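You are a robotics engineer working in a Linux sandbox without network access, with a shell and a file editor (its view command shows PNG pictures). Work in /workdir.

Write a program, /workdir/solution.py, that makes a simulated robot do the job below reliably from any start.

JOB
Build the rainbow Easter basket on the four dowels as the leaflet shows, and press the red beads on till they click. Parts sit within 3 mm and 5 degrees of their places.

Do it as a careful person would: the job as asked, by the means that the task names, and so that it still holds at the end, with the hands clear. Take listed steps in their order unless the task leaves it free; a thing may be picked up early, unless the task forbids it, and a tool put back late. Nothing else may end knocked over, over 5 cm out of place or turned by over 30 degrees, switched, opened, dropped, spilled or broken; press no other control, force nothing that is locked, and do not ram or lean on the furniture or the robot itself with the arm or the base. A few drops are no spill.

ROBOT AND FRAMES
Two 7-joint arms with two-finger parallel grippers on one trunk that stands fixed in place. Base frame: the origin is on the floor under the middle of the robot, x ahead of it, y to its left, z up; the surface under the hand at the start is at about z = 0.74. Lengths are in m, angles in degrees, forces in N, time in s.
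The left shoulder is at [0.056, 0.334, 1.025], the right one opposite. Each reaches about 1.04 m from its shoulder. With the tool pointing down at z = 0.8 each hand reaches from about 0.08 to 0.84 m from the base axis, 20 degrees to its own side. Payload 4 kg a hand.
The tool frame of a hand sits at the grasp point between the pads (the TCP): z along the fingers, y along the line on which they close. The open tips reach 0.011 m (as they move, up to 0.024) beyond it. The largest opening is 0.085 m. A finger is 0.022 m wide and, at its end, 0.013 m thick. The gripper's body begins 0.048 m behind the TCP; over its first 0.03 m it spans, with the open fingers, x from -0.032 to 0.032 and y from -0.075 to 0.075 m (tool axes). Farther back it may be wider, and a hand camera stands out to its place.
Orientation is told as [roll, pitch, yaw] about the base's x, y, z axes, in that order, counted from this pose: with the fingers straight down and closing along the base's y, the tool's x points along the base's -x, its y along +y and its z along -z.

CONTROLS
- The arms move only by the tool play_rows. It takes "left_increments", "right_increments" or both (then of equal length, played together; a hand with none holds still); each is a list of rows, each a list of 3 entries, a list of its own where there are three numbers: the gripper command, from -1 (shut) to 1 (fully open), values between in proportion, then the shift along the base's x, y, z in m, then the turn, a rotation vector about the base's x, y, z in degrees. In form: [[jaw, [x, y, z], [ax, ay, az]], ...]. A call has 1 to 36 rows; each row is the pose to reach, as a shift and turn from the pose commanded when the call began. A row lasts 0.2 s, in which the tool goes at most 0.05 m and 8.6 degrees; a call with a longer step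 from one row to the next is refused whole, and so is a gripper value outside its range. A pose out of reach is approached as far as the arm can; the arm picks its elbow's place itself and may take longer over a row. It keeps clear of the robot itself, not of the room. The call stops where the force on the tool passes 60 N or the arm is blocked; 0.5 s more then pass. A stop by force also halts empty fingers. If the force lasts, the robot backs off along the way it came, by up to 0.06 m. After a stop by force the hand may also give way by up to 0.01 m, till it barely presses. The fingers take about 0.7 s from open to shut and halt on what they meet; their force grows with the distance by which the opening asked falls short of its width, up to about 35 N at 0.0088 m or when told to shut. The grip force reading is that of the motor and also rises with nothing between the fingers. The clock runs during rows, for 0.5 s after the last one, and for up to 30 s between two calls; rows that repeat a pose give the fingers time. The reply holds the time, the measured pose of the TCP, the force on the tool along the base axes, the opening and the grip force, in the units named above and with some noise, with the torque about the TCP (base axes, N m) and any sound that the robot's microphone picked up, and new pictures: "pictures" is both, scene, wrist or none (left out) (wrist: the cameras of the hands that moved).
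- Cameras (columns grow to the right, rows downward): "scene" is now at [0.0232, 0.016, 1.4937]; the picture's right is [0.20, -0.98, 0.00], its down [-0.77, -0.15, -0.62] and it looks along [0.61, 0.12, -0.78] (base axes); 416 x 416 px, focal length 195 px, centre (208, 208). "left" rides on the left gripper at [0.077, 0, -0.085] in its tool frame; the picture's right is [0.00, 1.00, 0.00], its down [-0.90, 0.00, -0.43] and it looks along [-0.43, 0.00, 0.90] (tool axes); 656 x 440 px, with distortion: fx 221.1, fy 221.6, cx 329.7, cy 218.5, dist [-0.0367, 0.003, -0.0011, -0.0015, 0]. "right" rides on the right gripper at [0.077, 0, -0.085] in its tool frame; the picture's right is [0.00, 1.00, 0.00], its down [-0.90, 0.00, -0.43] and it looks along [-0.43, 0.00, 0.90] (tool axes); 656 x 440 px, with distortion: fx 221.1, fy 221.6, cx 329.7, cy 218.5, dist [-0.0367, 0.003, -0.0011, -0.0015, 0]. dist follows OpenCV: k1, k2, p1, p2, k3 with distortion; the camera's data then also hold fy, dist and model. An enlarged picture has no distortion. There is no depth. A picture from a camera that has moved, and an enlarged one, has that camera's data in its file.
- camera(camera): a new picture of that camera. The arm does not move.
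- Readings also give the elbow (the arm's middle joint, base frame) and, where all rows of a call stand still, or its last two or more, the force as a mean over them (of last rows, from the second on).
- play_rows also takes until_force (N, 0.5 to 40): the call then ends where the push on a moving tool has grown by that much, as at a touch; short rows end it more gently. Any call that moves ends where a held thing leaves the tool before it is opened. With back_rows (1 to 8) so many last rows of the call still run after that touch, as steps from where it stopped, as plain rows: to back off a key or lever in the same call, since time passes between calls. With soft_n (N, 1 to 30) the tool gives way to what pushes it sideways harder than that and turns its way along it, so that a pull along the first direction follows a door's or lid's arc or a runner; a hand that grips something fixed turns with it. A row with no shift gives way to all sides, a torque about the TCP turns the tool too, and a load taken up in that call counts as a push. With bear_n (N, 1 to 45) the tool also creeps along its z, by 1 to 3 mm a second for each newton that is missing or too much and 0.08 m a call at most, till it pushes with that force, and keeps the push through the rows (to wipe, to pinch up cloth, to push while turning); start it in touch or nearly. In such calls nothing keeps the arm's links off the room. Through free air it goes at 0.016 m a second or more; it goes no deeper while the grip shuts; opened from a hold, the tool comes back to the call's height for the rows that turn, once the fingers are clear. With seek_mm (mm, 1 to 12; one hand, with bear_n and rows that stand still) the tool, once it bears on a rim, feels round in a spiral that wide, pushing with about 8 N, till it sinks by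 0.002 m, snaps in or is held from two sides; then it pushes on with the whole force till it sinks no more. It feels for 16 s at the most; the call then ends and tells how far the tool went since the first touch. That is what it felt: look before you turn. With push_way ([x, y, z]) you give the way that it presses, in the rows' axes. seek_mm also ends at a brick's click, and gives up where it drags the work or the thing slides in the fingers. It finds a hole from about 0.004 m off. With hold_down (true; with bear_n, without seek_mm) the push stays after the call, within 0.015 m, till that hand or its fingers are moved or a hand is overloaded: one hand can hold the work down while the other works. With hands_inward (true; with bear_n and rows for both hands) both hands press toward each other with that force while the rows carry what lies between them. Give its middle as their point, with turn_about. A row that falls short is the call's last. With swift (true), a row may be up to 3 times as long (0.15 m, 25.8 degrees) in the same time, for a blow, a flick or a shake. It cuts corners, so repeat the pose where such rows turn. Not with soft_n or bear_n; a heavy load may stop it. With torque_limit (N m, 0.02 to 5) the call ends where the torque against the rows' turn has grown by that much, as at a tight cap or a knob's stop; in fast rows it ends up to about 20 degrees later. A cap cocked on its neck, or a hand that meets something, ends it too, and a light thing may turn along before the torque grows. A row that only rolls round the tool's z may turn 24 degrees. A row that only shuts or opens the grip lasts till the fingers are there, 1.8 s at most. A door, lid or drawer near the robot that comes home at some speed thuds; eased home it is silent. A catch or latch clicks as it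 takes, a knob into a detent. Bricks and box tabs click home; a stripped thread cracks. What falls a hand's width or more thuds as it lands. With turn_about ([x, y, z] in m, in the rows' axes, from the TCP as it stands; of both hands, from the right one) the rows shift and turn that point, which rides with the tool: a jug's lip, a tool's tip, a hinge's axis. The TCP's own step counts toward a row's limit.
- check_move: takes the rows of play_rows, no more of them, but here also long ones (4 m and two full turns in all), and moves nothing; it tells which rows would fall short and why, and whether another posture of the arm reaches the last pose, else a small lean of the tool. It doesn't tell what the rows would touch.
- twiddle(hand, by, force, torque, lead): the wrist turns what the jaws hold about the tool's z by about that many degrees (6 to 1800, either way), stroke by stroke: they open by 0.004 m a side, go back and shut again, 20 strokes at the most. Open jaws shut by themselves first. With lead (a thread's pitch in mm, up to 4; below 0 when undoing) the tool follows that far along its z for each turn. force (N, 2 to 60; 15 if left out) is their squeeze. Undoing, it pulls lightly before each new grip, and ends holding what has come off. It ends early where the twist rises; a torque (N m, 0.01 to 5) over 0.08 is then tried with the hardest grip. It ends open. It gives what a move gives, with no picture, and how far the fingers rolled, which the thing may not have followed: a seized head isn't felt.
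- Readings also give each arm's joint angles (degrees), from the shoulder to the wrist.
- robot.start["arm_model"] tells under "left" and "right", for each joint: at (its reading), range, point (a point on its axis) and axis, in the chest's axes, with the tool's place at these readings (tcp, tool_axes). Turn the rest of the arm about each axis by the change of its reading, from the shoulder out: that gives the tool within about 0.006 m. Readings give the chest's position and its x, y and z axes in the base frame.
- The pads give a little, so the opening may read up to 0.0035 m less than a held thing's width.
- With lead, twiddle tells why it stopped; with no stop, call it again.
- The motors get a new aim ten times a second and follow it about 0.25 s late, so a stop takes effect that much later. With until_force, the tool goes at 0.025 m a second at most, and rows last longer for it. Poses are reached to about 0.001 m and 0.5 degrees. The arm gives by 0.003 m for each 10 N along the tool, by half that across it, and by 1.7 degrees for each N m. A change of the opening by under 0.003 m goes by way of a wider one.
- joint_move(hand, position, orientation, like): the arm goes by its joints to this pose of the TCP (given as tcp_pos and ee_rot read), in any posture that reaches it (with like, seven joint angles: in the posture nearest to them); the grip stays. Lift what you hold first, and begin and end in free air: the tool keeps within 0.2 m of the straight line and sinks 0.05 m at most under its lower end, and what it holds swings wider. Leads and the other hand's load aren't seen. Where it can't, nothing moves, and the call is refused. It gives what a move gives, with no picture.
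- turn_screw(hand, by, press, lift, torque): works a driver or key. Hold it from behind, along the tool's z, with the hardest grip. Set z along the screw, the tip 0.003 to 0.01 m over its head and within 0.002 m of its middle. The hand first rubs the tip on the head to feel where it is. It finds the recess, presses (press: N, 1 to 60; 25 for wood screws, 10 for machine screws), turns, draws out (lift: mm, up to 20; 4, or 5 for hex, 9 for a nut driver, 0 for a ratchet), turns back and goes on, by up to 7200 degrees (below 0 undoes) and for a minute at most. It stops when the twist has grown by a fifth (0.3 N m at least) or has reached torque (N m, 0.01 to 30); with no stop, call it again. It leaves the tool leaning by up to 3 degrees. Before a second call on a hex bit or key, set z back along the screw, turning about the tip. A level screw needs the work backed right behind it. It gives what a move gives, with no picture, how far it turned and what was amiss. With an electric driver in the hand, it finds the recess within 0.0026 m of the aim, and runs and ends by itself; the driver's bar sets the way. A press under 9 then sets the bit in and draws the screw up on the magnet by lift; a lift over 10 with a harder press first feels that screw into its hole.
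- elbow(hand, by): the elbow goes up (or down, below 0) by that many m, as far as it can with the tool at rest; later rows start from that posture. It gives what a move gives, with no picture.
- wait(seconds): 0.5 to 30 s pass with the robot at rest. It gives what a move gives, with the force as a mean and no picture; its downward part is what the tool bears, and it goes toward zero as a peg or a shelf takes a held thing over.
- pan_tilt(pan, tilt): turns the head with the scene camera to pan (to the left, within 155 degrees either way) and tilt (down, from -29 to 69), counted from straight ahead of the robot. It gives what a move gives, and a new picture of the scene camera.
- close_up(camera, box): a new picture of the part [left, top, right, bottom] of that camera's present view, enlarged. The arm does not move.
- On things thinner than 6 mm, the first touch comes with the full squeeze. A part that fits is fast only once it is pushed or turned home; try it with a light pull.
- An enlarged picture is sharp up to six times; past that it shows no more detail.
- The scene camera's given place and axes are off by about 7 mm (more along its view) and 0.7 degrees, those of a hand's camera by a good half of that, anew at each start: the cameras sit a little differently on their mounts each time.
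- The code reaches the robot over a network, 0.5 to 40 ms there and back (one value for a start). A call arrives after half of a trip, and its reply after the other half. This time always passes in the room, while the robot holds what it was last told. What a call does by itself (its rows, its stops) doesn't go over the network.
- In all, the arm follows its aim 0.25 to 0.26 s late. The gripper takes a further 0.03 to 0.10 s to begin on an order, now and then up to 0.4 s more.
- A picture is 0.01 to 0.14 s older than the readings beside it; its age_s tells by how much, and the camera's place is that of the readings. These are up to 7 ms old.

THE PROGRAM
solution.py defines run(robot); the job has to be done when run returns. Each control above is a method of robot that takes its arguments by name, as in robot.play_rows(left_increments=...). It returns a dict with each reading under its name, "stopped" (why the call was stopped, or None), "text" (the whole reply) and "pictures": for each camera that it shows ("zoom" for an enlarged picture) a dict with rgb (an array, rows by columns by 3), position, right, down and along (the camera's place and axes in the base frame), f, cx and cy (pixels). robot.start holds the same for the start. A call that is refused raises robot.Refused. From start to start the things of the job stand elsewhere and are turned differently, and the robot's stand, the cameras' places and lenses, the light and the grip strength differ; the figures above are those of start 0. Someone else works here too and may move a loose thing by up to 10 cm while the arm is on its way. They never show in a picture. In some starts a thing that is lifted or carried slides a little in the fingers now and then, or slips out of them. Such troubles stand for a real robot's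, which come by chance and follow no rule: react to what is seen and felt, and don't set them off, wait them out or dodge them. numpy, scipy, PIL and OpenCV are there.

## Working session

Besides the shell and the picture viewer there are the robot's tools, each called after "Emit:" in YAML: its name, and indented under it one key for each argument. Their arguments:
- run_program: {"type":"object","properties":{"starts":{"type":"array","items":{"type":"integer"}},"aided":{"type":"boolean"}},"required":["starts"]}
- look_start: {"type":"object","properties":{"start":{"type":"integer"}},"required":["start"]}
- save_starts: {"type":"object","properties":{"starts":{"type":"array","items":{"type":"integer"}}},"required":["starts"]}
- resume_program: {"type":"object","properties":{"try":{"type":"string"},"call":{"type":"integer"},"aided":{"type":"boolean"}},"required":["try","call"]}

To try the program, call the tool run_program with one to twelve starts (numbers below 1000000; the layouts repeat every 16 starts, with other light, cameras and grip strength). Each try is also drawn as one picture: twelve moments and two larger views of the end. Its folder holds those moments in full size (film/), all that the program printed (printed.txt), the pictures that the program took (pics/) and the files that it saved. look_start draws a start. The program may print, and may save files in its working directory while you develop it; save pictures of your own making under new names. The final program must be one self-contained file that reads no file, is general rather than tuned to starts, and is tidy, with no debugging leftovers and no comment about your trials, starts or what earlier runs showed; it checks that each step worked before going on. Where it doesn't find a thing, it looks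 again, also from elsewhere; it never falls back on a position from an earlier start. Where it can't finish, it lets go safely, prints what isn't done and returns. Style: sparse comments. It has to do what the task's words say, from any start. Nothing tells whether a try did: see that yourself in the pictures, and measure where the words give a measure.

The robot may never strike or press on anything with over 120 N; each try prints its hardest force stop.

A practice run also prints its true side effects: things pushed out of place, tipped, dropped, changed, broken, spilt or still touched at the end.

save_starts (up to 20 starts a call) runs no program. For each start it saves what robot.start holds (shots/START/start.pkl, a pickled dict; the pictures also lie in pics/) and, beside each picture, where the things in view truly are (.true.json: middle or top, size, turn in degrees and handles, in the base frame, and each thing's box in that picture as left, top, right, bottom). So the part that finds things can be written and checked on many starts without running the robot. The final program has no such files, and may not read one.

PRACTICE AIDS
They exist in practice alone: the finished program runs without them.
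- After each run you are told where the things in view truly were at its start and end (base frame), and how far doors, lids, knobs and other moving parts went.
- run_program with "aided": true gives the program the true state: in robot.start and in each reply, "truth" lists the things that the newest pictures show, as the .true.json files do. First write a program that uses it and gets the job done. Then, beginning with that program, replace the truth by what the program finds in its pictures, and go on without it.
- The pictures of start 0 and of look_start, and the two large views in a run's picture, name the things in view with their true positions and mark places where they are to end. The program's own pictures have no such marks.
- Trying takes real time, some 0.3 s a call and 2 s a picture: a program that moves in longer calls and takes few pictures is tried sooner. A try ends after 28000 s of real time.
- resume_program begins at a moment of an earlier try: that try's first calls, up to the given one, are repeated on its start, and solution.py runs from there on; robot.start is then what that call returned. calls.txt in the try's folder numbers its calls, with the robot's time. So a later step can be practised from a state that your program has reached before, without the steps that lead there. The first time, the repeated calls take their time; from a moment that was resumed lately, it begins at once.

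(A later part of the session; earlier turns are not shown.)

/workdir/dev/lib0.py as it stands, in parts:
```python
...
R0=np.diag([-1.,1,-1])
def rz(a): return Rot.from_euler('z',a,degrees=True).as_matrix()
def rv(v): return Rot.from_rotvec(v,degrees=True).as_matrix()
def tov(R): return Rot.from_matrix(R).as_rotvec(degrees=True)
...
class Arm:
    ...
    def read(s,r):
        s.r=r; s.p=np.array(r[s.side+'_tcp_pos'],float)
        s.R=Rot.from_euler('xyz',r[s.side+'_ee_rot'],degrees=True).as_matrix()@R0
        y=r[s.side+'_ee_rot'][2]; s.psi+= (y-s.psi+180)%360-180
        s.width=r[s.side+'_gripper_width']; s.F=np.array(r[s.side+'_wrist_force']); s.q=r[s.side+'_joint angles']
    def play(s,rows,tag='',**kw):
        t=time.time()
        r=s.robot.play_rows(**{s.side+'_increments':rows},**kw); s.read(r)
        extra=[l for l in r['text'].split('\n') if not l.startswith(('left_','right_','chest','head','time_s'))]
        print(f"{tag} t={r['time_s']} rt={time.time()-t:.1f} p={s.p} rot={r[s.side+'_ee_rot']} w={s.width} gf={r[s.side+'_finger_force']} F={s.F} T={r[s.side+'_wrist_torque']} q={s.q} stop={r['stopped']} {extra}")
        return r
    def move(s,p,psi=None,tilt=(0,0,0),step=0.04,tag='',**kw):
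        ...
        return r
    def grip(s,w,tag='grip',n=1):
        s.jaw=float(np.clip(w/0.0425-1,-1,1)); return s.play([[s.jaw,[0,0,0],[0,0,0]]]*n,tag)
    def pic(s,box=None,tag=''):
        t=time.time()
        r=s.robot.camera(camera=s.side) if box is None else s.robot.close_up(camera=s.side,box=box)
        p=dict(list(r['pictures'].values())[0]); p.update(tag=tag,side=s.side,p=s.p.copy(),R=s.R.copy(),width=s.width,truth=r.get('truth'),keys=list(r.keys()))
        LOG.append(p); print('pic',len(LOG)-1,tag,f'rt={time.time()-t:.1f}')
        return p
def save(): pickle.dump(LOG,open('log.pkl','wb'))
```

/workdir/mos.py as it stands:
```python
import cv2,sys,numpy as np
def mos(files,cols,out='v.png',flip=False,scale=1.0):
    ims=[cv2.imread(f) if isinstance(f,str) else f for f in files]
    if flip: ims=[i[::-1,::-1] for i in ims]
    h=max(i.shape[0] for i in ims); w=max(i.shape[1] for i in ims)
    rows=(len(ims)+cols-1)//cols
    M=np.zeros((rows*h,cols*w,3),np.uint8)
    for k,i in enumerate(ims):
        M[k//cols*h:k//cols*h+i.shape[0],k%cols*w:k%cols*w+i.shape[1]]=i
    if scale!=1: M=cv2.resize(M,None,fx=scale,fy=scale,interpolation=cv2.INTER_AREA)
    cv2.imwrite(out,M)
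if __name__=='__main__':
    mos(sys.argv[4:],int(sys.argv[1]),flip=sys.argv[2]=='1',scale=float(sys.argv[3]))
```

```bash
cd /workdir; cat $(ls -d runs/*|tail -1)/printed.txt | cut -c1-120
```

```text
 t=3.0 rt=2.0 p=[0.5003 0.2019 0.9193] rot=[0.2, -0.1, 90.0] w=0.0851 gf=0.0 F=[-0.3 -1.   0.4] T=[-0.04, -0.02, 0.02] q
d [0. 0. 0. 0. 0. 0.] err [ 0.   0.2  0.5 -0.  -0.1 -0.2] t 3.7
d [0. 0. 0. 0. 0. 0.] err [ 0.   0.2  0.5 -0.  -0.1 -0.2] t 4.4
d [0. 0. 0. 0. 0. 0.] err [ 0.   0.1  0.5 -0.  -0.1 -0.2] t 5.1
d [0. 0. 0. 0. 0. 0.] err [ 0.   0.2  0.5 -0.  -0.1 -0.2] t 5.8
d [0.3 0.  0.  0.  0.  0. ] err [ 0.  -1.   0.6 -0.  -0.1 -0.2] t 6.6
d [0.3 0.  0.  0.  0.  0. ] err [-0.3 -0.9  0.5 -0.  -0.1 -0.2] t 7.3
d [0.3 0.  0.  0.  0.  0. ] err [-0.6 -0.9  0.6 -0.  -0.1 -0.2] t 8.0
d [-0.3  0.   0.   0.   0.   0. ] err [-0.3 -0.9  0.6 -0.  -0.1 -0.2] t 8.7
d [-0.3  0.   0.   0.   0.   0. ] err [-0.8 -1.1  0.8 -0.  -0.1 -0.2] t 9.4
d [-0.3  0.   0.   0.   0.   0. ] err [-0.4 -1.   0.8 -0.  -0.1 -0.2] t 10.1
d [1. 0. 0. 0. 0. 0.] err [-0.7 -0.8  0.6 -0.  -0.1 -0.2] t 10.8
d [-1.  0.  0.  0.  0.  0.] err [-0.7 -1.1  0.6 -0.  -0.1 -0.2] t 11.6
d [0.  0.3 0.  0.  0.  0. ] err [ 0.2 -1.1  0.5 -0.  -0.1 -0.2] t 12.3
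d [0.  0.3 0.  0.  0.  0. ] err [-0.5 -0.4  0.5 -0.  -0.1 -0.2] t 13.0
d [0.  0.3 0.  0.  0.  0. ] err [-0.5 -0.8  0.5 -0.  -0.1 -0.2] t 13.7
d [ 0.  -0.3  0.   0.   0.   0. ] err [-0.2 -1.9  0.7 -0.  -0.1 -0.2] t 14.4
d [ 0.  -0.3  0.   0.   0.   0. ] err [-0.2 -1.5  0.6 -0.  -0.1 -0.2] t 15.1
d [ 0.  -0.3  0.   0.   0.   0. ] err [ 0.1 -2.1 -0.4 -0.  -0.1 -0.2] t 15.8
d [0. 1. 0. 0. 0. 0.] err [-0.1 -2.1  0.7 -0.  -0.1 -0.2] t 16.6
d [ 0. -1.  0.  0.  0.  0.] err [-0.1 -1.1  0.6 -0.  -0.1 -0.2] t 17.3
d [0.  0.  0.3 0.  0.  0. ] err [ 0.6 -1.   1.3 -0.  -0.1 -0.2] t 18.0
d [0.  0.  0.3 0.  0.  0. ] err [-0.2 -1.2  1.  -0.  -0.1 -0.2] t 18.7
d [0.  0.  0.3 0.  0.  0. ] err [-0.2 -1.1  0.7 -0.  -0.1 -0.2] t 19.4
d [ 0.   0.  -0.3  0.   0.   0. ] err [-0.5 -2.1  0.7 -0.  -0.1 -0.2] t 20.1
d [ 0.   0.  -0.3  0.   0.   0. ] err [-0.4 -2.1  1.  -0.  -0.1 -0.2] t 20.8
d [ 0.   0.  -0.3  0.   0.   0. ] err [-0.4 -2.1  1.3 -0.  -0.1 -0.2] t 21.5
d [0. 0. 1. 0. 0. 0.] err [-0.4 -2.1  0.4 -0.  -0.1 -0.2] t 22.2
d [ 0.  0. -1.  0.  0.  0.] err [-0.6 -2.2  0.1 -0.  -0.1 -0.2] t 22.9
d [0.  0.  0.  0.3 0.  0. ] err [-0.6 -2.2  0.1 -0.3 -0.1 -0.2] t 23.7
d [0.  0.  0.  0.3 0.  0. ] err [ 0.1 -2.6  0.4 -0.2 -0.  -0.2] t 24.4
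d [0.  0.  0.  0.3 0.  0. ] err [ 0.1 -2.7  0.7 -0.4 -0.  -0.2] t 25.1
d [ 0.   0.   0.  -0.3  0.   0. ] err [ 0.1 -2.7  0.7 -0.1 -0.  -0.2] t 25.8
d [ 0.   0.   0.  -0.3  0.   0. ] err [ 0.2 -1.6  1.6 -0.2 -0.1 -0.2] t 26.6
d [ 0.   0.   0.  -0.3  0.   0. ] err [ 0.1 -1.9  0.7 -0.  -0.2 -0.2] t 27.3
d [0. 0. 0. 1. 0. 0.] err [ 0.  -1.6  0.7 -0.3 -0.  -0.2] t 28.1
d [ 0.  0.  0. -1.  0.  0.] err [ 0.1 -1.9  0.4 -0.  -0.1 -0.2] t 28.8
d [0.  0.  0.  0.  0.  0.3] err [ 0.  -1.9  0.5  0.  -0.1 -0. ] t 29.5
d [0.  0.  0.  0.  0.  0.3] err [ 0.  -1.8  0.5  0.  -0.1 -0.3] t 30.2
d [0.  0.  0.  0.  0.  0.3] err [ 0.1 -1.8  0.4  0.  -0.1 -0.1] t 30.9
d [ 0.   0.   0.   0.   0.  -0.3] err [ 0.  -1.7  0.3  0.  -0.1  0.2] t 31.6
d [ 0.   0.   0.   0.   0.  -0.3] err [ 0.  -1.6  0.3  0.  -0.1 -0. ] t 32.3
d [ 0.   0.   0.   0.   0.  -0.3] err [ 0.  -1.7  0.2  0.  -0.1  0.3] t 33.0
d [0. 0. 0. 0. 0. 1.] err [ 0.  -1.7  0.2  0.  -0.1 -0.2] t 33.8
d [ 0.  0.  0.  0.  0. -1.] err [ 0.1 -1.8  0.6  0.  -0.2 -0. ] t 34.5
d [  0.   0. -30.   0.   0.   0.] err [-1.4 -2.2  0.4  0.  -0.1 -0. ] t 35.6
d [0. 0. 0. 0. 0. 0.] err [-1.4 -2.2  0.4  0.  -0.2 -0. ] t 36.3
d [ 0.  0. 30.  0.  0.  0.] err [-1.7 -2.5  1.2  0.  -0.2 -0. ] t 37.4
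d [0. 0. 0. 0. 0. 0.] err [-1.7 -2.6  0.7  0.  -0.1 -0. ] t 38.1
d [  0.   0. -30.   0.   0.   0.] err [-1.  -2.2  0.2  0.  -0.2 -0. ] t 39.2
d [0. 0. 0. 0. 0. 0.] err [-1.3 -2.2  0.3  0.  -0.1 -0. ] t 40.0
d [ 0.  0. 30.  0.  0.  0.] err [-0.9 -2.  -0.2 -0.1 -0.2 -0. ] t 41.1
d [0. 0. 0. 0. 0. 0.] err [-0.9 -2.  -0.7  0.  -0.1 -0. ] t 41.8
d [  0.   0. -30.   0.   0.   0.] err [-0.5 -1.6 -0.1  0.  -0.1 -0. ] t 42.9
d [0. 0. 0. 0. 0. 0.] err [-0.5 -1.4  0.2  0.  -0.1 -0. ] t 43.6
d [ 0.  0. 30.  0.  0.  0.] err [-1.5 -2.7  0.4  0.  -0.2 -0. ] t 44.7
d [0. 0. 0. 0. 0. 0.] err [-1.6 -2.6  0.   0.  -0.1 -0. ] t 45.5
d [  0.   0. -10.   0.   0.   0.] err [-0.9 -1.8  0.1  0.  -0.1 -0. ] t 47.4
d [  0.   0. -10.   0.   0.   0.] err [-0.9 -2.2  0.7  0.  -0.1 -0. ] t 49.3
d [ 0.  0. 20.  0.  0.  0.] err [ 0.4 -1.4  1.1  0.  -0.2 -0. ] t 51.2
d [  0.   0. -10.   0.   0.   0.] err [ 0.3 -2.4  0.8  0.  -0.1 -0. ] t 53.1
d [  0.   0. -10.   0.   0.   0.] err [-1.  -2.3 -0.1  0.  -0.1 -0. ] t 55.0
d [ 0.  0. 20.  0.  0.  0.] err [-0.6 -1.3  0.4  0.  -0.2 -0. ] t 57.0
d [  0.   0. -10.   0.   0.   0.] err [-0.9 -1.5  1.   0.  -0.1 -0. ] t 58.9
d [  0.   0. -10.   0.   0.   0.] err [-2.  -3.1  1.3  0.  -0.1 -0. ] t 60.8
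d [ 0.  0. 20.  0.  0.  0.] err [-0.7 -1.6  0.8  0.  -0.2 -0. ] t 62.7
```

```bash
cd /workdir; python3 -c "
import pickle,numpy as np
from mos import mos
L=pickle.load(open('runs/004_start0/log.pkl','rb'))
mos([L[i]['rgb'][...,::-1] for i in (0,1,3,5,7,9,11,13,12)],3,scale=0.85)
"
```

```text
(no output)
```

View /workdir/v.png

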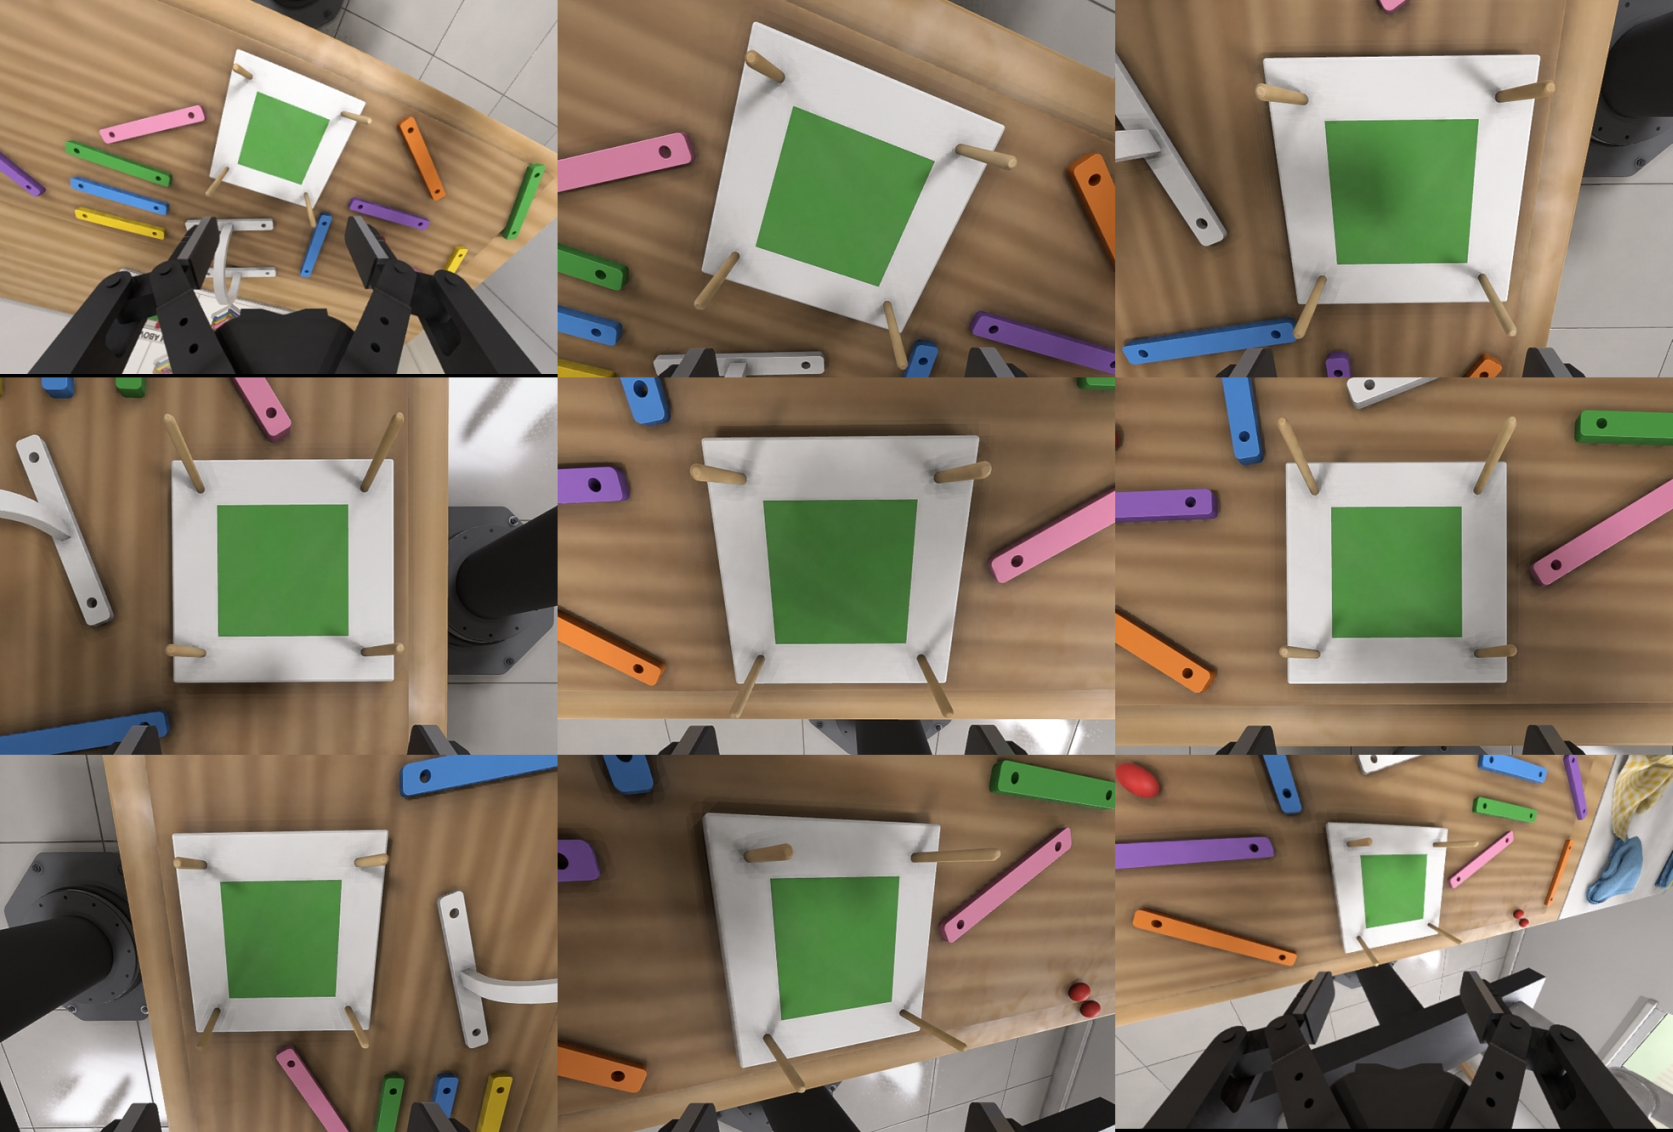

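```bash
cd /workdir; cat > dev/cal0.py <<'E'
import sys; sys.path.insert(0,'/workdir')
import pickle,numpy as np,cv2
from scipy.optimize import least_squares
from scipy.spatial.transform import Rotation as Rot
from scipy.ndimage import map_coordinates
np.set_printoptions(suppress=True,linewidth=200,precision=3)
L=pickle.load(open('runs/004_start0/log.pkl','rb'))
def cam(p,e):
    Rc=np.array([p['right'],p['down'],p['along']]).T
    Rc=Rot.from_matrix(Rc).as_matrix()
    return p['position']+Rc@e[:3], Rc@Rot.from_rotvec(e[3:6]).as_matrix()
def proj(p,P,e):
    o,R=cam(p,e); c=(P-o)@R
    x=c[...,0]/c[...,2]; y=c[...,1]/c[...,2]
    if 'dist' in p:
        k1,k2,p1,p2,k3=p['dist']; r2=x*x+y*y; k=1+k1*r2+k2*r2*r2+k3*r2**3
        x,y=x*k+2*p1*x*y+p2*(r2+2*x*x), y*k+p1*(r2+2*y*y)+2*p2*x*y
    return np.stack([p['f']*x+p['cx']+PP[0],p.get('fy',p['f'])*y+p['cy']+PP[1]],-1)
PP=[0,0]
def square(b,h):
    t=np.linspace(-.85,.85,15)*h; c,s=np.cos(b[3]),np.sin(b[3]); R=np.array([[c,-s,0],[s,c,0],[0,0,1]])
    P=[];N=[]
    for n in ([1,0,0],[0,1,0],[-1,0,0],[0,-1,0]):
        n=np.array(n,float); d=np.array([-n[1],n[0],0]); P+=[n*h+d*u for u in t]; N+=[n]*len(t)
    P=np.array(P);N=np.array(N); return P@R.T+b[:3], np.cross([0,0,1],N)@R.T, N@R.T
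def meas(p,b,h,e,rng):
    P,T,N=square(b,h); uv=proj(p,P,e); t=proj(p,P+T*1e-4,e)-uv; n=np.c_[t[:,1],-t[:,0]]; n/=np.linalg.norm(n,axis=1)[:,None]
    n*=np.sign(((proj(p,P+N*1e-4,e)-uv)*n).sum(1))[:,None]
    s=np.arange(-rng,rng+.01,.25); q=uv[:,None]+s[None,:,None]*n[:,None]
    im=p['rgb'].astype(float); g=im[...,0]+im[...,2]
    v=map_coordinates(g,[q[...,1],q[...,0]],order=1); d=v[:,6:]-v[:,:-6]; k=d.argmax(1)+3
    out=[]
    for i in range(len(P)):
        lo,hi=max(k[i]-10,0),min(k[i]+10,len(s)-1); w=v[i,lo:hi+1]; f=(w-w[0])/(w[-1]-w[0])
        out.append(s[hi]-np.trapezoid(f,dx=.25))
    return uv+np.array(out)[:,None]*n,n
for name,idx in (('raw',range(0,14,2)),('zoom',range(1,14,2))):
  for pp in (0,-0.5):
    PP[:]=pp,pp
    x=np.r_[np.zeros(6),0.505,0.126,0.766,0,0.045]
    for rng in (20,8,4,4):
        M=[meas(L[i],x[6:10],x[10],x[:6],rng) for i in idx]
        f=lambda x:np.concatenate([((proj(L[i],square(x[6:10],x[10])[0],x[:6])-m)*n).sum(1) for i,(m,n) in zip(idx,M)])
        r=least_squares(f,x,loss='soft_l1',f_scale=.5,x_scale='jac'); x=r.x
    print(name,pp,'cam mm',x[:3]*1e3,'deg',np.degrees(x[3:6]),'base',x[6:9]*1e3,np.degrees(x[9]),x[10]*1e3,'rms',r.fun.reshape(len(idx),-1).std(1))
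    print(r.fun.reshape(len(idx),4,-1).mean(2))
pickle.dump(x,open('dev/x.pkl','wb'))
E
python3 dev/cal0.py
```

```text
raw 0 cam mm [-0.692 -0.617 -3.69 ] deg [-0.391 -0.288  0.935] base [504.877 126.15  767.463] -0.4742102963686092 43.65289092988133 rms [0.115 0.142 0.143 0.111 0.185 0.088 0.109]
[[-0.027 -0.05   0.02   0.131]
 [-0.105  0.083  0.173 -0.017]
 [ 0.062  0.088 -0.07  -0.107]
 [-0.036  0.101 -0.121 -0.119]
 [ 0.229 -0.155 -0.041  0.213]
 [-0.028 -0.065 -0.023 -0.003]
 [-0.06  -0.019  0.046 -0.122]]
raw -0.5 cam mm [-0.706 -0.623 -3.748] deg [-0.275 -0.415  0.952] base [504.88  126.15  767.472] -0.5088470835972473 43.69457852470677 rms [0.112 0.14  0.142 0.114 0.185 0.087 0.106]
[[-0.028 -0.045  0.025  0.132]
 [-0.09   0.073  0.183 -0.028]
 [ 0.074  0.081 -0.06  -0.114]
 [-0.043  0.108 -0.133 -0.105]
 [ 0.225 -0.147 -0.052  0.225]
 [-0.023 -0.076 -0.011 -0.012]
 [-0.07  -0.013  0.035 -0.119]]
zoom 0 cam mm [-0.983 -0.51  -4.453] deg [-0.338 -0.233  0.755] base [504.88  126.137 767.587] -0.26667478288774027 43.860154167932286 rms [0.153 0.191 0.146 0.19  0.321 0.092 0.112]
[[-0.025 -0.067  0.011  0.278]
 [-0.096  0.042  0.324 -0.127]
 [ 0.098  0.208 -0.001 -0.143]
 [ 0.04   0.235 -0.194 -0.189]
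 [ 0.238 -0.334 -0.182  0.442]
 [-0.022 -0.105  0.08  -0.045]
 [-0.13  -0.078  0.034 -0.203]]
zoom -0.5 cam mm [-0.997 -0.508 -4.48 ] deg [-0.277 -0.298  0.768] base [504.883 126.137 767.593] -0.28819677660893983 43.88247108680241 rms [0.151 0.196 0.148 0.192 0.326 0.099 0.109]
[[-0.027 -0.057  0.016  0.279]
 [-0.081  0.027  0.337 -0.138]
 [ 0.112  0.198  0.009 -0.152]
 [ 0.03   0.244 -0.208 -0.171]
 [ 0.235 -0.326 -0.196  0.457]
 [-0.016 -0.118  0.093 -0.053]
 [-0.143 -0.068  0.021 -0.199]]
```

```bash
cd /workdir; python3 - <<'E'
s=open('dev/lib0.py').read()
s=s.replace("extra=[l for l in r['text'].split('\\n') if not l.startswith(('left_','right_','chest','head','time_s'))]","extra=[l for l in r['text'].split('\\n') if not l.startswith(('left','right','chest','head','time_s'))]")
s=s.replace(" q={s.q}","")
s=s.replace("    def grip(s","""    def settle(s,p,psi,tol=0.0005,tilt=(0,0,0)):
        p=np.array(p,float); R=rv(tilt)@rz(psi)@R0
        for i in range(8):
            e=p-s.p; a=tov(R@s.R.T)
            if np.linalg.norm(e[:2])<tol and abs(e[2])<0.001 and np.abs(a).max()<0.3: break
            s.play([[s.jaw,list(e*0.6),list(a*0.6)]],'  settle')
    def grip(s""")
open('dev/lib0.py','w').write(s)
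E
cat dev/lib0.py > solution.py; cat >> solution.py <<'E'
def run(robot):
    L=Arm(robot,'left'); Rr=Arm(robot,'right')
    def truth(name,near):
        p=L.pic(tag='truth'); c=[t for t in p['truth'] if name in t['name']]
        t=min(c,key=lambda t:np.linalg.norm(np.array(t['centre'][:2])-near)); print(t); return t
    Rr.move([0.45,-0.2,1.05],-60)
    # side views
    L.move([0.50,0.30,0.86],270,(-55,0,0)); L.pic(); L.pic([219,100,438,247],'side')
    L.move([0.52,0.30,0.9],180)
    L.grip(0.032)
    L.move([0.555,0.36,0.85],92); t=truth('slat',[0.555,0.326]); c=t['centre']; psi=t['yaw']%180
    L.move([c[0],c[1],0.80],psi); L.settle([c[0],c[1],0.80],psi)
    L.move([c[0],c[1],0.7735],psi,step=0.01,until_force=3)
    L.grip(0); L.pic(tag='gripped')
    L.move([c[0],c[1],0.89],psi); L.pic(tag='held'); L.pic([218,110,438,370],'heldz'); L.pic([275,130,385,204],'heldz')
    B=np.array([0.5049,0.1261,0])
    T=B+[0.055,0,0.868]
    L.move(T+[0,0,0.02],90); L.move(T,90); L.settle(T,90); L.pic(tag='over');L.pic([218,110,438,370],'overz')
    for z in (0.862,0.858,0.854,0.85,0.84,0.82,0.80,0.785):
        r=L.play([[-1,[0,0,(z-L.p[2])*(i+1)/3],[0,0,0]] for i in range(3)],'down',until_force=6)
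        if r['stopped']: break
    L.pic(tag='seated')
    L.grip(0.03); L.move(L.p+[0,0,0.11]); truth('base',B[:2]); truth('slat',T[:2])
    # bead
    L.grip(0.035)
    L.move([0.692,0.433,0.85],90); t=truth('bead',[0.692,0.433]); c=t['centre']
    L.move([c[0],c[1],0.80],90); L.settle([c[0],c[1],0.80],90)
    L.move([c[0],c[1],0.7735],90,step=0.01,until_force=3)
    L.grip(0); L.move([c[0],c[1],0.89],90); L.pic(tag='bead'); L.pic([275,230,385,304],'beadz')
    L.move([0.5,0.1,1.0],270,(-80,0,0))
    Rr.move([0.5,-0.06,0.93],-270,(60,0,0)); Rr.pic(); Rr.pic([219,100,438,247])
    Rr.move([0.45,-0.2,1.05],-60)
    L.move([0.5,0.2,0.95],90)
    T=B+[-0.055,0.055,0.868]
    L.move(T+[0,0,0.02],90); L.move(T,90); L.settle(T,90); L.pic([275,230,385,304],'beadover')
    for k in range(22):
        r=L.play([[-1,[0,0,-0.001],[0,0,0]]]*3,'press')
        if r['stopped'] or L.F[2]>35: break
    L.pic([275,230,385,304],'pressed')
    L.move(L.p+[0,0,0.001]); L.grip(0.04); L.move(L.p+[0,0,0.06]); truth('bead',T[:2])
    save()
E
```

```text
(no output)
```

Emit:
run_program:
  starts: [0]
  aided: true

```text
start 0: the program ran to its end; ended at 110 s after 87 calls; force stops 0; side effects: none; picture: runs/006_start0/film.png
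truly, at the start (base frame, m): dowel base middle [0.505, 0.126, 0.794], turned -90.0 degrees; basket slat middle [0.664, -0.252, 0.752], turned 53.0 degrees; basket slat middle [0.555, 0.326, 0.752], turned -88.0 degrees; basket slat middle [0.665, -0.073, 0.752], turned -90.0 degrees; basket slat middle [0.657, 0.242, 0.752], turned -171.0 degrees; basket slat middle [0.467, 0.527, 0.752], turned -147.0 degrees; basket slat middle [0.611, -0.074, 0.752], turned -92.0 degrees; basket slat middle [0.638, 0.519, 0.752], turned 19.0 degrees; basket slat middle [0.719, -0.073, 0.752], turned -88.0 degrees; basket slat middle [0.509, -0.284, 0.752], turned -3.0 degrees; basket slat middle [0.466, 0.321, 0.752], turned 58.0 degrees; basket slat middle [0.542, -0.034, 0.752], turned -59.0 degrees; basket slat middle [0.65, 0.401, 0.752], turned -97.0 degrees; basket hoop middle [0.712, 0.114, 0.792], turned -69.0 degrees; wooden bead middle [0.605, 0.335, 0.757], turned -150.0 degrees; wooden bead middle [0.692, 0.433, 0.757], turned 69.0 degrees
truly, at the end (base frame, m): dowel base middle [0.506, 0.125, 0.794], turned -90.0 degrees; basket slat middle [0.664, -0.252, 0.752], turned 53.0 degrees; basket slat middle [0.561, 0.128, 0.844], turned -90.0 degrees; basket slat middle [0.665, -0.073, 0.752], turned -90.0 degrees; basket slat middle [0.658, 0.242, 0.752], turned -171.0 degrees; basket slat middle [0.467, 0.527, 0.752], turned -147.0 degrees; basket slat middle [0.611, -0.074, 0.752], turned -92.0 degrees; basket slat middle [0.638, 0.518, 0.752], turned 19.0 degrees; basket slat middle [0.719, -0.073, 0.752], turned -88.0 degrees; basket slat middle [0.509, -0.284, 0.752], turned -3.0 degrees; basket slat middle [0.466, 0.321, 0.752], turned 58.0 degrees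; basket slat middle [0.542, -0.034, 0.752], turned -59.0 degrees; basket slat middle [0.65, 0.401, 0.752], turned -97.0 degrees; basket hoop middle [0.712, 0.114, 0.792], turned -69.0 degrees; wooden bead middle [0.605, 0.335, 0.757], turned -150.0 degrees; wooden bead middle [0.451, 0.18, 0.839], turned 68.0 degrees
ess t=92.0 rt=1.8 p=[0.4508 0.1811 0.8601] rot=[0.2, 0.0, 90.0] w=0.0197 gf=34.5 F=[-1.1  0.2  2.9] T=[0.04, 0.06, 0.02] stop=None []
press t=93.1 rt=2.0 p=[0.4508 0.181  0.86  ] rot=[0.2, 0.0, 90.0] w=0.0197 gf=34.7 F=[-2.9  1.1  6.4] T=[0.03, 0.1, -0.03] stop=None []
press t=94.2 rt=1.6 p=[0.4508 0.1811 0.86  ] rot=[0.2, 0.0, 90.0] w=0.0197 gf=35.2 F=[-2.4  0.2  9.5] T=[0.01, 0.09, -0.04] stop=None []
press t=95.3 rt=1.9 p=[0.4508 0.181  0.86  ] rot=[0.1, 0.0, 90.0] w=0.0197 gf=34.8 F=[-3.6  2.9 11.7] T=[0.07, 0.1, 0.03] stop=None []
press t=96.5 rt=1.9 p=[0.4508 0.181  0.8599] rot=[0.1, -0.1, 90.0] w=0.0197 gf=34.6 F=[-2.9  1.9 13.1] T=[0.0, 0.08, 0.0] stop=None []
press t=97.6 rt=2.0 p=[0.4508 0.181  0.8598] rot=[-0.1, -0.1, 90.0] w=0.0197 gf=35.0 F=[-2.9  3.1 13.1] T=[-0.03, 0.0, 0.02] stop=None []
press t=98.7 rt=2.3 p=[0.4509 0.181  0.8597] rot=[0.1, -0.1, 90.0] w=0.0197 gf=35.1 F=[-4.4  2.1 16.4] T=[0.09, 0.06, 0.07] stop=None []
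press t=99.8 rt=2.0 p=[0.4509 0.1809 0.8596] rot=[0.1, -0.1, 90.0] w=0.0197 gf=34.7 F=[-4.7  2.6 17.9] T=[0.07, 0.17, 0.0] stop=None []
press t=100.9 rt=2.3 p=[0.4509 0.1808 0.8594] rot=[-0.1, -0.1, 90.1] w=0.0197 gf=34.6 F=[-3.5  4.  19.1] T=[0.06, 0.09, 0.03] stop=None []
press t=102.0 rt=2.1 p=[0.451  0.1802 0.8558] rot=[0.0, 0.0, 90.0] w=0.0197 gf=35.2 F=[-4.3  0.9 14.8] T=[0.03, 0.11, 0.02] stop=None []
press t=103.2 rt=2.0 p=[0.451  0.1802 0.8554] rot=[0.0, -0.1, 90.0] w=0.0197 gf=34.6 F=[-4.9  2.2 14.7] T=[0.0, 0.08, 0.03] stop=None []
press t=104.3 rt=2.3 p=[0.4509 0.18   0.8543] rot=[-0.1, -0.1, 90.0] w=0.0197 gf=34.9 F=[-2.6  2.2 14.5] T=[0.05, 0.06, 0.01] stop=None []
press t=105.4 rt=1.9 p=[0.4509 0.1798 0.8533] rot=[-0.1, -0.1, 90.0] w=0.0197 gf=34.8 F=[-2.6  3.  14.9] T=[0.04, 0.04, 0.02] stop=None []
press t=106.5 rt=1.9 p=[0.4512 0.1798 0.8524] rot=[0.0, 0.0, 89.9] w=0.0197 gf=35.0 F=[-4.   0.5 14.3] T=[0.01, 0.1, 0.01] stop=None []
pic 18 pressed rt=1.3
 t=107.2 rt=1.4 p=[0.4512 0.1798 0.8524] rot=[0.0, 0.0, 90.0] w=0.0197 gf=34.8 F=[-4.2  1.2 12.6] T=[0.04, 0.05, 0.0] stop=None []
grip t=108.8 rt=1.7 p=[0.4513 0.1802 0.8524] rot=[0.0, -0.1, 90.0] w=0.0399 gf=0.0 F=[-0.6  0.4  0.5] T=[-0.03, -0.01, -0.01] stop=None []
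 t=109.7 rt=1.0 p=[0.452  0.1794 0.908 ] rot=[-0.1, 0.0, 90.0] w=0.0399 gf=0.2 F=[ 1.   0.5 -0.7] T=[-0.04, -0.03, 0.0] stop=None []
pic 19 truth rt=1.3
{'name': 'wooden bead', 'centre': [0.451, 0.18, 0.839], 'size': [0.021, 0.021, 0.018], 'yaw': 68.0, 'tilt': 0, 'foot_top_z': [0.83, 0.848]}
```

```bash
cd /workdir; cat $(ls -d runs/*|tail -1)/printed.txt | cut -c1-260 | head -62
```

```text
 t=2.2 rt=2.4 p=[ 0.4492 -0.2012  1.0486] rot=[0.0, 0.1, -60.0] w=0.0852 gf=0.0 F=[-0.5 -0.2  0.9] T=[0.01, -0.01, 0.0] stop=None []
 t=6.9 rt=4.1 p=[0.4868 0.3173 0.9782] rot=[20.4, 19.3, 138.6] w=0.0851 gf=0.1 F=[ 0.7  0.3 -1.1] T=[-0.01, -0.01, 0.01] stop=None []
 t=11.6 rt=6.0 p=[0.5002 0.3006 0.8609] rot=[-0.1, -55.1, -90.1] w=0.0851 gf=0.1 F=[ 0.3 -0.1  0.1] T=[0.0, -0.04, -0.03] stop=None []
pic 0  rt=2.2
pic 1 side rt=1.2
 t=16.0 rt=3.8 p=[0.5193 0.3002 0.8996] rot=[0.0, -0.1, -180.0] w=0.0851 gf=0.1 F=[-0.4  0.5  0. ] T=[-0.06, -0.04, 0.0] stop=None []
grip t=17.1 rt=1.5 p=[0.5192 0.3001 0.8997] rot=[-0.1, -0.1, 179.8] w=0.0317 gf=0.0 F=[0.  0.4 0.7] T=[-0.01, -0.01, 0.01] stop=None []
 t=19.8 rt=3.2 p=[0.5562 0.3595 0.8488] rot=[0.1, 0.0, 91.9] w=0.0317 gf=0.2 F=[0.4 0.6 0.1] T=[0.01, 0.02, -0.01] stop=None []
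pic 2 truth rt=1.5
{'name': 'basket slat', 'centre': [0.555, 0.326, 0.752], 'size': [0.14, 0.018, 0.009], 'yaw': -88.0, 'tilt': 0, 'foot_top_z': [0.748, 0.757]}
 t=20.8 rt=1.2 p=[0.5553 0.3281 0.8012] rot=[0.2, -0.1, 92.1] w=0.0317 gf=0.0 F=[-0.2 -0.6  0.1] T=[0.03, -0.06, 0.01] stop=None []
  settle t=21.5 rt=0.9 p=[0.5545 0.3267 0.8012] rot=[0.1, 0.0, 92.1] w=0.0317 gf=0.1 F=[-0.2 -0.4  0.8] T=[-0.01, -0.01, 0.02] stop=None []
  settle t=22.2 rt=1.4 p=[0.5548 0.3258 0.8   ] rot=[0.1, 0.0, 92.1] w=0.0317 gf=0.1 F=[ 0.3  0.5 -0.1] T=[0.05, 0.0, 0.03] stop=None []
 t=23.8 rt=1.7 p=[0.5551 0.324  0.7741] rot=[-0.3, -0.1, 92.1] w=0.0317 gf=0.0 F=[-0.1  0.1 -1.3] T=[0.01, 0.01, 0.02] stop=None []
grip t=24.9 rt=1.8 p=[0.5548 0.3239 0.7746] rot=[-0.3, -0.1, 92.1] w=0.0177 gf=34.3 F=[-0.2 -0.3  0.6] T=[0.03, -0.02, 0.04] stop=None []
pic 3 gripped rt=1.6
 t=26.0 rt=2.0 p=[0.555  0.3292 0.8893] rot=[0.2, 0.2, 92.1] w=0.0177 gf=34.6 F=[-0.1  0.1 -0.9] T=[0.03, 0.01, 0.01] stop=None []
pic 4 held rt=1.6
pic 5 heldz rt=1.1
pic 6 heldz rt=0.8
 t=27.8 rt=2.6 p=[0.5601 0.125  0.8863] rot=[-0.2, -0.2, 90.1] w=0.0177 gf=34.6 F=[ 1.4 -0.1 -0.6] T=[0.01, 0.0, -0.01] stop=None []
 t=28.5 rt=1.5 p=[0.5605 0.1255 0.8684] rot=[0.1, 0.1, 89.5] w=0.0177 gf=34.5 F=[ 0.3 -0.5 -0.3] T=[0.01, 0.04, -0.02] stop=None []
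  settle t=29.2 rt=1.0 p=[0.5595 0.1267 0.8688] rot=[0.1, 0.2, 90.0] w=0.0177 gf=35.0 F=[-0.1 -0.5  0.6] T=[0.02, 0.0, 0.01] stop=None []
  settle t=29.9 rt=1.1 p=[0.5598 0.1251 0.8672] rot=[0.1, 0.1, 90.0] w=0.0177 gf=34.5 F=[-0.2  0.7  0.4] T=[-0.01, -0.01, -0.02] stop=None []
  settle t=30.6 rt=1.1 p=[0.5599 0.1252 0.8685] rot=[0.1, 0.2, 90.0] w=0.0177 gf=34.6 F=[0.9 0.2 0.4] T=[-0.03, -0.02, -0.02] stop=None []
  settle t=31.3 rt=1.1 p=[0.5597 0.1261 0.8681] rot=[-0.3, -0.4, 90.0] w=0.0177 gf=35.4 F=[ 0.2  0.  -1.2] T=[0.02, -0.02, -0.02] stop=None []
  settle t=32.0 rt=1.3 p=[0.5598 0.126  0.8673] rot=[0.1, 0.2, 90.0] w=0.0177 gf=0.1 F=[0.2 0.3 0.1] T=[0.02, 0.0, 0.02] stop=None []
pic 7 over rt=1.5
pic 8 overz rt=1.3
down t=33.2 rt=3.1 p=[0.5599 0.1253 0.8629] rot=[0.1, 0.1, 90.0] w=0.0177 gf=34.4 F=[0.1 0.5 0.7] T=[0.02, 0.0, 0.01] stop=None []
down t=34.5 rt=2.4 p=[0.5598 0.1258 0.8629] rot=[0.1, 0.1, 90.0] w=0.0177 gf=34.9 F=[-0.4  0.1  0.4] T=[0.04, -0.03, -0.03] stop=stopped in row 3 (left hand): the force on the tool changed by as much as was asked; the commanded pose now lies on the row's line,
pic 9 seated rt=1.5
grip t=35.5 rt=1.4 p=[0.5597 0.1257 0.8631] rot=[0.1, 0.1, 90.0] w=0.0299 gf=0.0 F=[0.9 0.8 0.5] T=[0.0, 0.0, 0.0] stop=None []
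 t=36.7 rt=1.5 p=[0.5591 0.1284 0.9729] rot=[-0.2, -0.1, 90.0] w=0.0299 gf=0.0 F=[ 1.6 -0.2 -0.6] T=[-0.01, 0.05, 0.01] stop=None []
pic 10 truth rt=1.6
{'name': 'dowel base', 'centre': [0.505, 0.126, 0.794], 'size': [0.15, 0.15, 0.091], 'yaw': -90.0, 'tilt': 0, 'foot_top_z': [0.748, 0.839]}
pic 11 truth rt=1.5
{'name': 'basket slat', 'centre': [0.56, 0.129, 0.844], 'size': [0.14, 0.018, 0.009], 'yaw': -90.0, 'tilt': 0, 'foot_top_z': [0.839, 0.848]}
grip t=37.7 rt=0.9 p=[0.5591 0.1284 0.9725] rot=[-0.2, -0.2, 90.0] w=0.035 gf=0.0 F=[-0.8  0.7 -1. ] T=[-0.02, -0.01, 0.04] stop=None []
 t=40.8 rt=3.1 p=[0.6931 0.428  0.8495] rot=[0.0, 0.0, 90.0] w=0.035 gf=0.1 F=[ 0.3  0.3 -0.2] T=[-0.01, -0.01, 0.01] stop=None []
pic 12 truth rt=1.7
{'name': 'wooden bead', 'centre': [0.692, 0.433, 0.757], 'size': [0.021, 0.021, 0.018], 'yaw': 69.0, 'tilt': 0, 'foot_top_z': [0.748, 0.766]}
 t=41.8 rt=0.9 p=[0.6911 0.4344 0.8006] rot=[0.0, 0.0, 90.0] w=0.035 gf=0.0 F=[ 0.1  0.5 -0.4] T=[0.02, 0.01, -0.02] stop=None []
  settle t=43.3 rt=1.3 p=[0.6911 0.4345 0.7996] rot=[0.0, 0.0, 90.0] w=0.035 gf=0.1 F=[-0.5 -0.2  0.8] T=[0.02, 0.01, -0.02] stop=None []
  settle t=44.0 rt=0.7 p=[0.693  0.4334 0.7998] rot=[0.0, 0.0, 90.0] w=0.035 gf=0.0 F=[0.6 0.2 0. ] T=[-0.02, -0.01, 0.01] stop=None []
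  settle t=44.7 rt=1.0 p=[0.6917 0.433  0.7998] rot=[0.0, 0.0, 90.0] w=0.035 gf=0.0 F=[-0.5  0.6 -0.2] T=[0.0, -0.02, -0.01] stop=None []
 t=46.6 rt=3.0 p=[0.6925 0.4338 0.778 ] rot=[0.1, 0.0, 90.0] w=0.035 gf=0.2 F=[-0.9  0.1  0.4] T=[0.01, 0.05, -0.01] stop=stopped in row 3 (left hand): the force on the tool changed by as much as was asked; the commanded pose now lies on the row's line, as far
grip t=47.5 rt=2.8 p=[0.6925 0.4339 0.778 ] rot=[0.0, 0.0, 90.0] w=0.0197 gf=35.1 F=[-0.2 -0.6  0.3] T=[0.0, 0.0, -0.01] stop=None []
 t=48.6 rt=2.5 p=[0.6932 0.4336 0.8908] rot=[0.0, 0.0, 89.9] w=0.0197 gf=34.3 F=[-0.2  0.3 -0.2] T=[0.02, -0.02, 0.01] stop=None []
pic 13 bead rt=1.5
pic 14 beadz rt=1.1
 t=52.6 rt=8.2 p=[0.5946 0.2665 0.9449] rot=[40.1, 0.0, -179.8] w=0.0197 gf=34.5 F=[-0.5  1.2 -1.1] T=[0.0, -0.01, 0.04] stop=None []
 t=56.5 rt=8.8 p=[0.4998 0.0991 1.0001] rot=[-0.2, -80.0, -90.1] w=0.0197 gf=34.6 F=[-0.5 -0.6  1. ] T=[0.0, -0.01, 0.02] stop=None []
 t=60.5 rt=5.5 p=[ 0.4749 -0.1307  0.9896] rot=[-29.2, 7.5, -166.9] w=0.0852 gf=0.1 F=[-0.9 -0.4 -0.7] T=[-0.01, -0.03, 0.0] stop=None []
 t=64.4 rt=7.0 p=[ 0.4997 -0.0589  0.9296] rot=[-0.4, -60.2, 90.3] w=0.0852 gf=0.0 F=[-0.2  0.7 -0.1] T=[-0.01, 0.03, 0.03] stop=None []
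pic 15  rt=1.6
pic 16  rt=1.2
 t=68.4 rt=4.1 p=[ 0.4735 -0.13    0.9895] rot=[-29.1, 7.8, -166.8] w=0.0852 gf=0.0 F=[0.1 0.4 0. ] T=[-0.02, -0.03, -0.01] stop=None []
 t=72.3 rt=3.9 p=[ 0.452  -0.1997  1.0522] rot=[0.0, -0.2, -60.2] w=0.0852 gf=0.0 F=[ 0.6  0.6 -1. ] T=[0.05, -0.01, 0.03] stop=None []
 t=76.2 rt=4.6 p=[0.5004 0.1507 0.9759] rot=[40.1, -0.2, 180.0] w=0.0197 gf=35.5 F=[0.2 0.4 0.6] T=[-0.04, -0.02, -0.03] stop=None []
 t=80.2 rt=4.8 p=[0.5016 0.1985 0.9497] rot=[0.2, -0.2, 89.8] w=0.0197 gf=34.9 F=[ 0.  -0.4  1. ] T=[0.0, 0.06, 0.01] stop=None []
 t=81.3 rt=1.5 p=[0.4474 0.1829 0.8886] rot=[-0.2, 0.2, 89.9] w=0.0197 gf=34.7 F=[-0.5  0.1  1. ] T=[0.0, -0.01, -0.01] stop=None []
```

```bash
cd /workdir; D=$(ls -d runs/*|tail -1); cat $D/printed.txt | cut -c1-140 | sed -n 63,85p; grep -m1 "stopped in row" $D/printed.txt; python3 -c "
import pickle,numpy as np
from mos import mos
L=pickle.load(open('$D/log.pkl','rb'))
mos([L[i]['rgb'][...,::-1] for i in (0,1,4,5,6,8,9,14,15,16,17,18)],3,scale=0.9)
"
```

```text
 t=82.0 rt=1.2 p=[0.4501 0.1814 0.8674] rot=[0.2, 0.1, 89.9] w=0.0197 gf=34.6 F=[ 0.6 -0.2 -0.4] T=[-0.02, 0.0, -0.01] stop=None []
pic 17 beadover rt=1.2
press t=83.1 rt=1.5 p=[0.4503 0.1813 0.866 ] rot=[0.2, 0.1, 89.9] w=0.0197 gf=34.3 F=[-0.1 -1.   0.9] T=[-0.02, 0.05, -0.02] stop=None []
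press t=84.2 rt=1.8 p=[0.4504 0.1816 0.8651] rot=[0.2, 0.1, 89.9] w=0.0197 gf=34.8 F=[ 0.3 -0.1  0.1] T=[0.02, 0.01, -0.02] stop=None []
press t=85.3 rt=2.3 p=[0.4507 0.1811 0.8638] rot=[0.3, 0.0, 89.9] w=0.0197 gf=35.0 F=[-1.8  0.5  1. ] T=[0.05, 0.1, 0.02] stop=None []
press t=86.5 rt=2.2 p=[0.4509 0.1806 0.8633] rot=[0.2, 0.0, 90.0] w=0.0197 gf=34.4 F=[-1.2  1.7  1.7] T=[0.05, 0.04, -0.01] stop=None []
press t=87.6 rt=2.7 p=[0.4509 0.1802 0.8614] rot=[0.2, 0.0, 89.9] w=0.0197 gf=35.4 F=[-1.5  1.5 -0.5] T=[0.03, 0.03, -0.01] stop=None []
press t=88.7 rt=2.1 p=[0.4509 0.1803 0.8614] rot=[0.2, 0.1, 89.9] w=0.0197 gf=34.5 F=[-0.6  0.3 -0.8] T=[0.02, -0.03, 0.0] stop=None []
press t=89.8 rt=2.2 p=[0.4506 0.1809 0.8601] rot=[0.2, 0.2, 89.9] w=0.0197 gf=34.3 F=[-1.3 -0.4  1. ] T=[-0.04, -0.02, -0.02] stop=None ['he
press t=90.9 rt=2.0 p=[0.4508 0.1811 0.8601] rot=[0.3, 0.0, 89.9] w=0.0197 gf=34.6 F=[-2.8  0.7  3. ] T=[0.0, 0.03, 0.0] stop=None []
press t=92.0 rt=1.8 p=[0.4508 0.1811 0.8601] rot=[0.2, 0.0, 90.0] w=0.0197 gf=34.5 F=[-1.1  0.2  2.9] T=[0.04, 0.06, 0.02] stop=None []
press t=93.1 rt=2.0 p=[0.4508 0.181  0.86  ] rot=[0.2, 0.0, 90.0] w=0.0197 gf=34.7 F=[-2.9  1.1  6.4] T=[0.03, 0.1, -0.03] stop=None []
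press t=94.2 rt=1.6 p=[0.4508 0.1811 0.86  ] rot=[0.2, 0.0, 90.0] w=0.0197 gf=35.2 F=[-2.4  0.2  9.5] T=[0.01, 0.09, -0.04] stop=None []
press t=95.3 rt=1.9 p=[0.4508 0.181  0.86  ] rot=[0.1, 0.0, 90.0] w=0.0197 gf=34.8 F=[-3.6  2.9 11.7] T=[0.07, 0.1, 0.03] stop=None []
press t=96.5 rt=1.9 p=[0.4508 0.181  0.8599] rot=[0.1, -0.1, 90.0] w=0.0197 gf=34.6 F=[-2.9  1.9 13.1] T=[0.0, 0.08, 0.0] stop=None []
press t=97.6 rt=2.0 p=[0.4508 0.181  0.8598] rot=[-0.1, -0.1, 90.0] w=0.0197 gf=35.0 F=[-2.9  3.1 13.1] T=[-0.03, 0.0, 0.02] stop=None []
press t=98.7 rt=2.3 p=[0.4509 0.181  0.8597] rot=[0.1, -0.1, 90.0] w=0.0197 gf=35.1 F=[-4.4  2.1 16.4] T=[0.09, 0.06, 0.07] stop=None []
press t=99.8 rt=2.0 p=[0.4509 0.1809 0.8596] rot=[0.1, -0.1, 90.0] w=0.0197 gf=34.7 F=[-4.7  2.6 17.9] T=[0.07, 0.17, 0.0] stop=None []
press t=100.9 rt=2.3 p=[0.4509 0.1808 0.8594] rot=[-0.1, -0.1, 90.1] w=0.0197 gf=34.6 F=[-3.5  4.  19.1] T=[0.06, 0.09, 0.03] stop=None []
press t=102.0 rt=2.1 p=[0.451  0.1802 0.8558] rot=[0.0, 0.0, 90.0] w=0.0197 gf=35.2 F=[-4.3  0.9 14.8] T=[0.03, 0.11, 0.02] stop=None []
press t=103.2 rt=2.0 p=[0.451  0.1802 0.8554] rot=[0.0, -0.1, 90.0] w=0.0197 gf=34.6 F=[-4.9  2.2 14.7] T=[0.0, 0.08, 0.03] stop=None []
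press t=104.3 rt=2.3 p=[0.4509 0.18   0.8543] rot=[-0.1, -0.1, 90.0] w=0.0197 gf=34.9 F=[-2.6  2.2 14.5] T=[0.05, 0.06, 0.01] stop=None []
press t=105.4 rt=1.9 p=[0.4509 0.1798 0.8533] rot=[-0.1, -0.1, 90.0] w=0.0197 gf=34.8 F=[-2.6  3.  14.9] T=[0.04, 0.04, 0.02] stop=None []
down t=34.5 rt=2.4 p=[0.5598 0.1258 0.8629] rot=[0.1, 0.1, 90.0] w=0.0177 gf=34.9 F=[-0.4  0.1  0.4] T=[0.04, -0.03, -0.03] stop=stopped in row 3 (left hand): the force on the tool changed by as much as was asked; the commanded pose now lies on the row's line, as far along as the tool got ["stopped in row 3 (left hand): the force on the tool changed by as much as was asked; the commanded pose now lies on the row's line, as far along as the tool got"]
```

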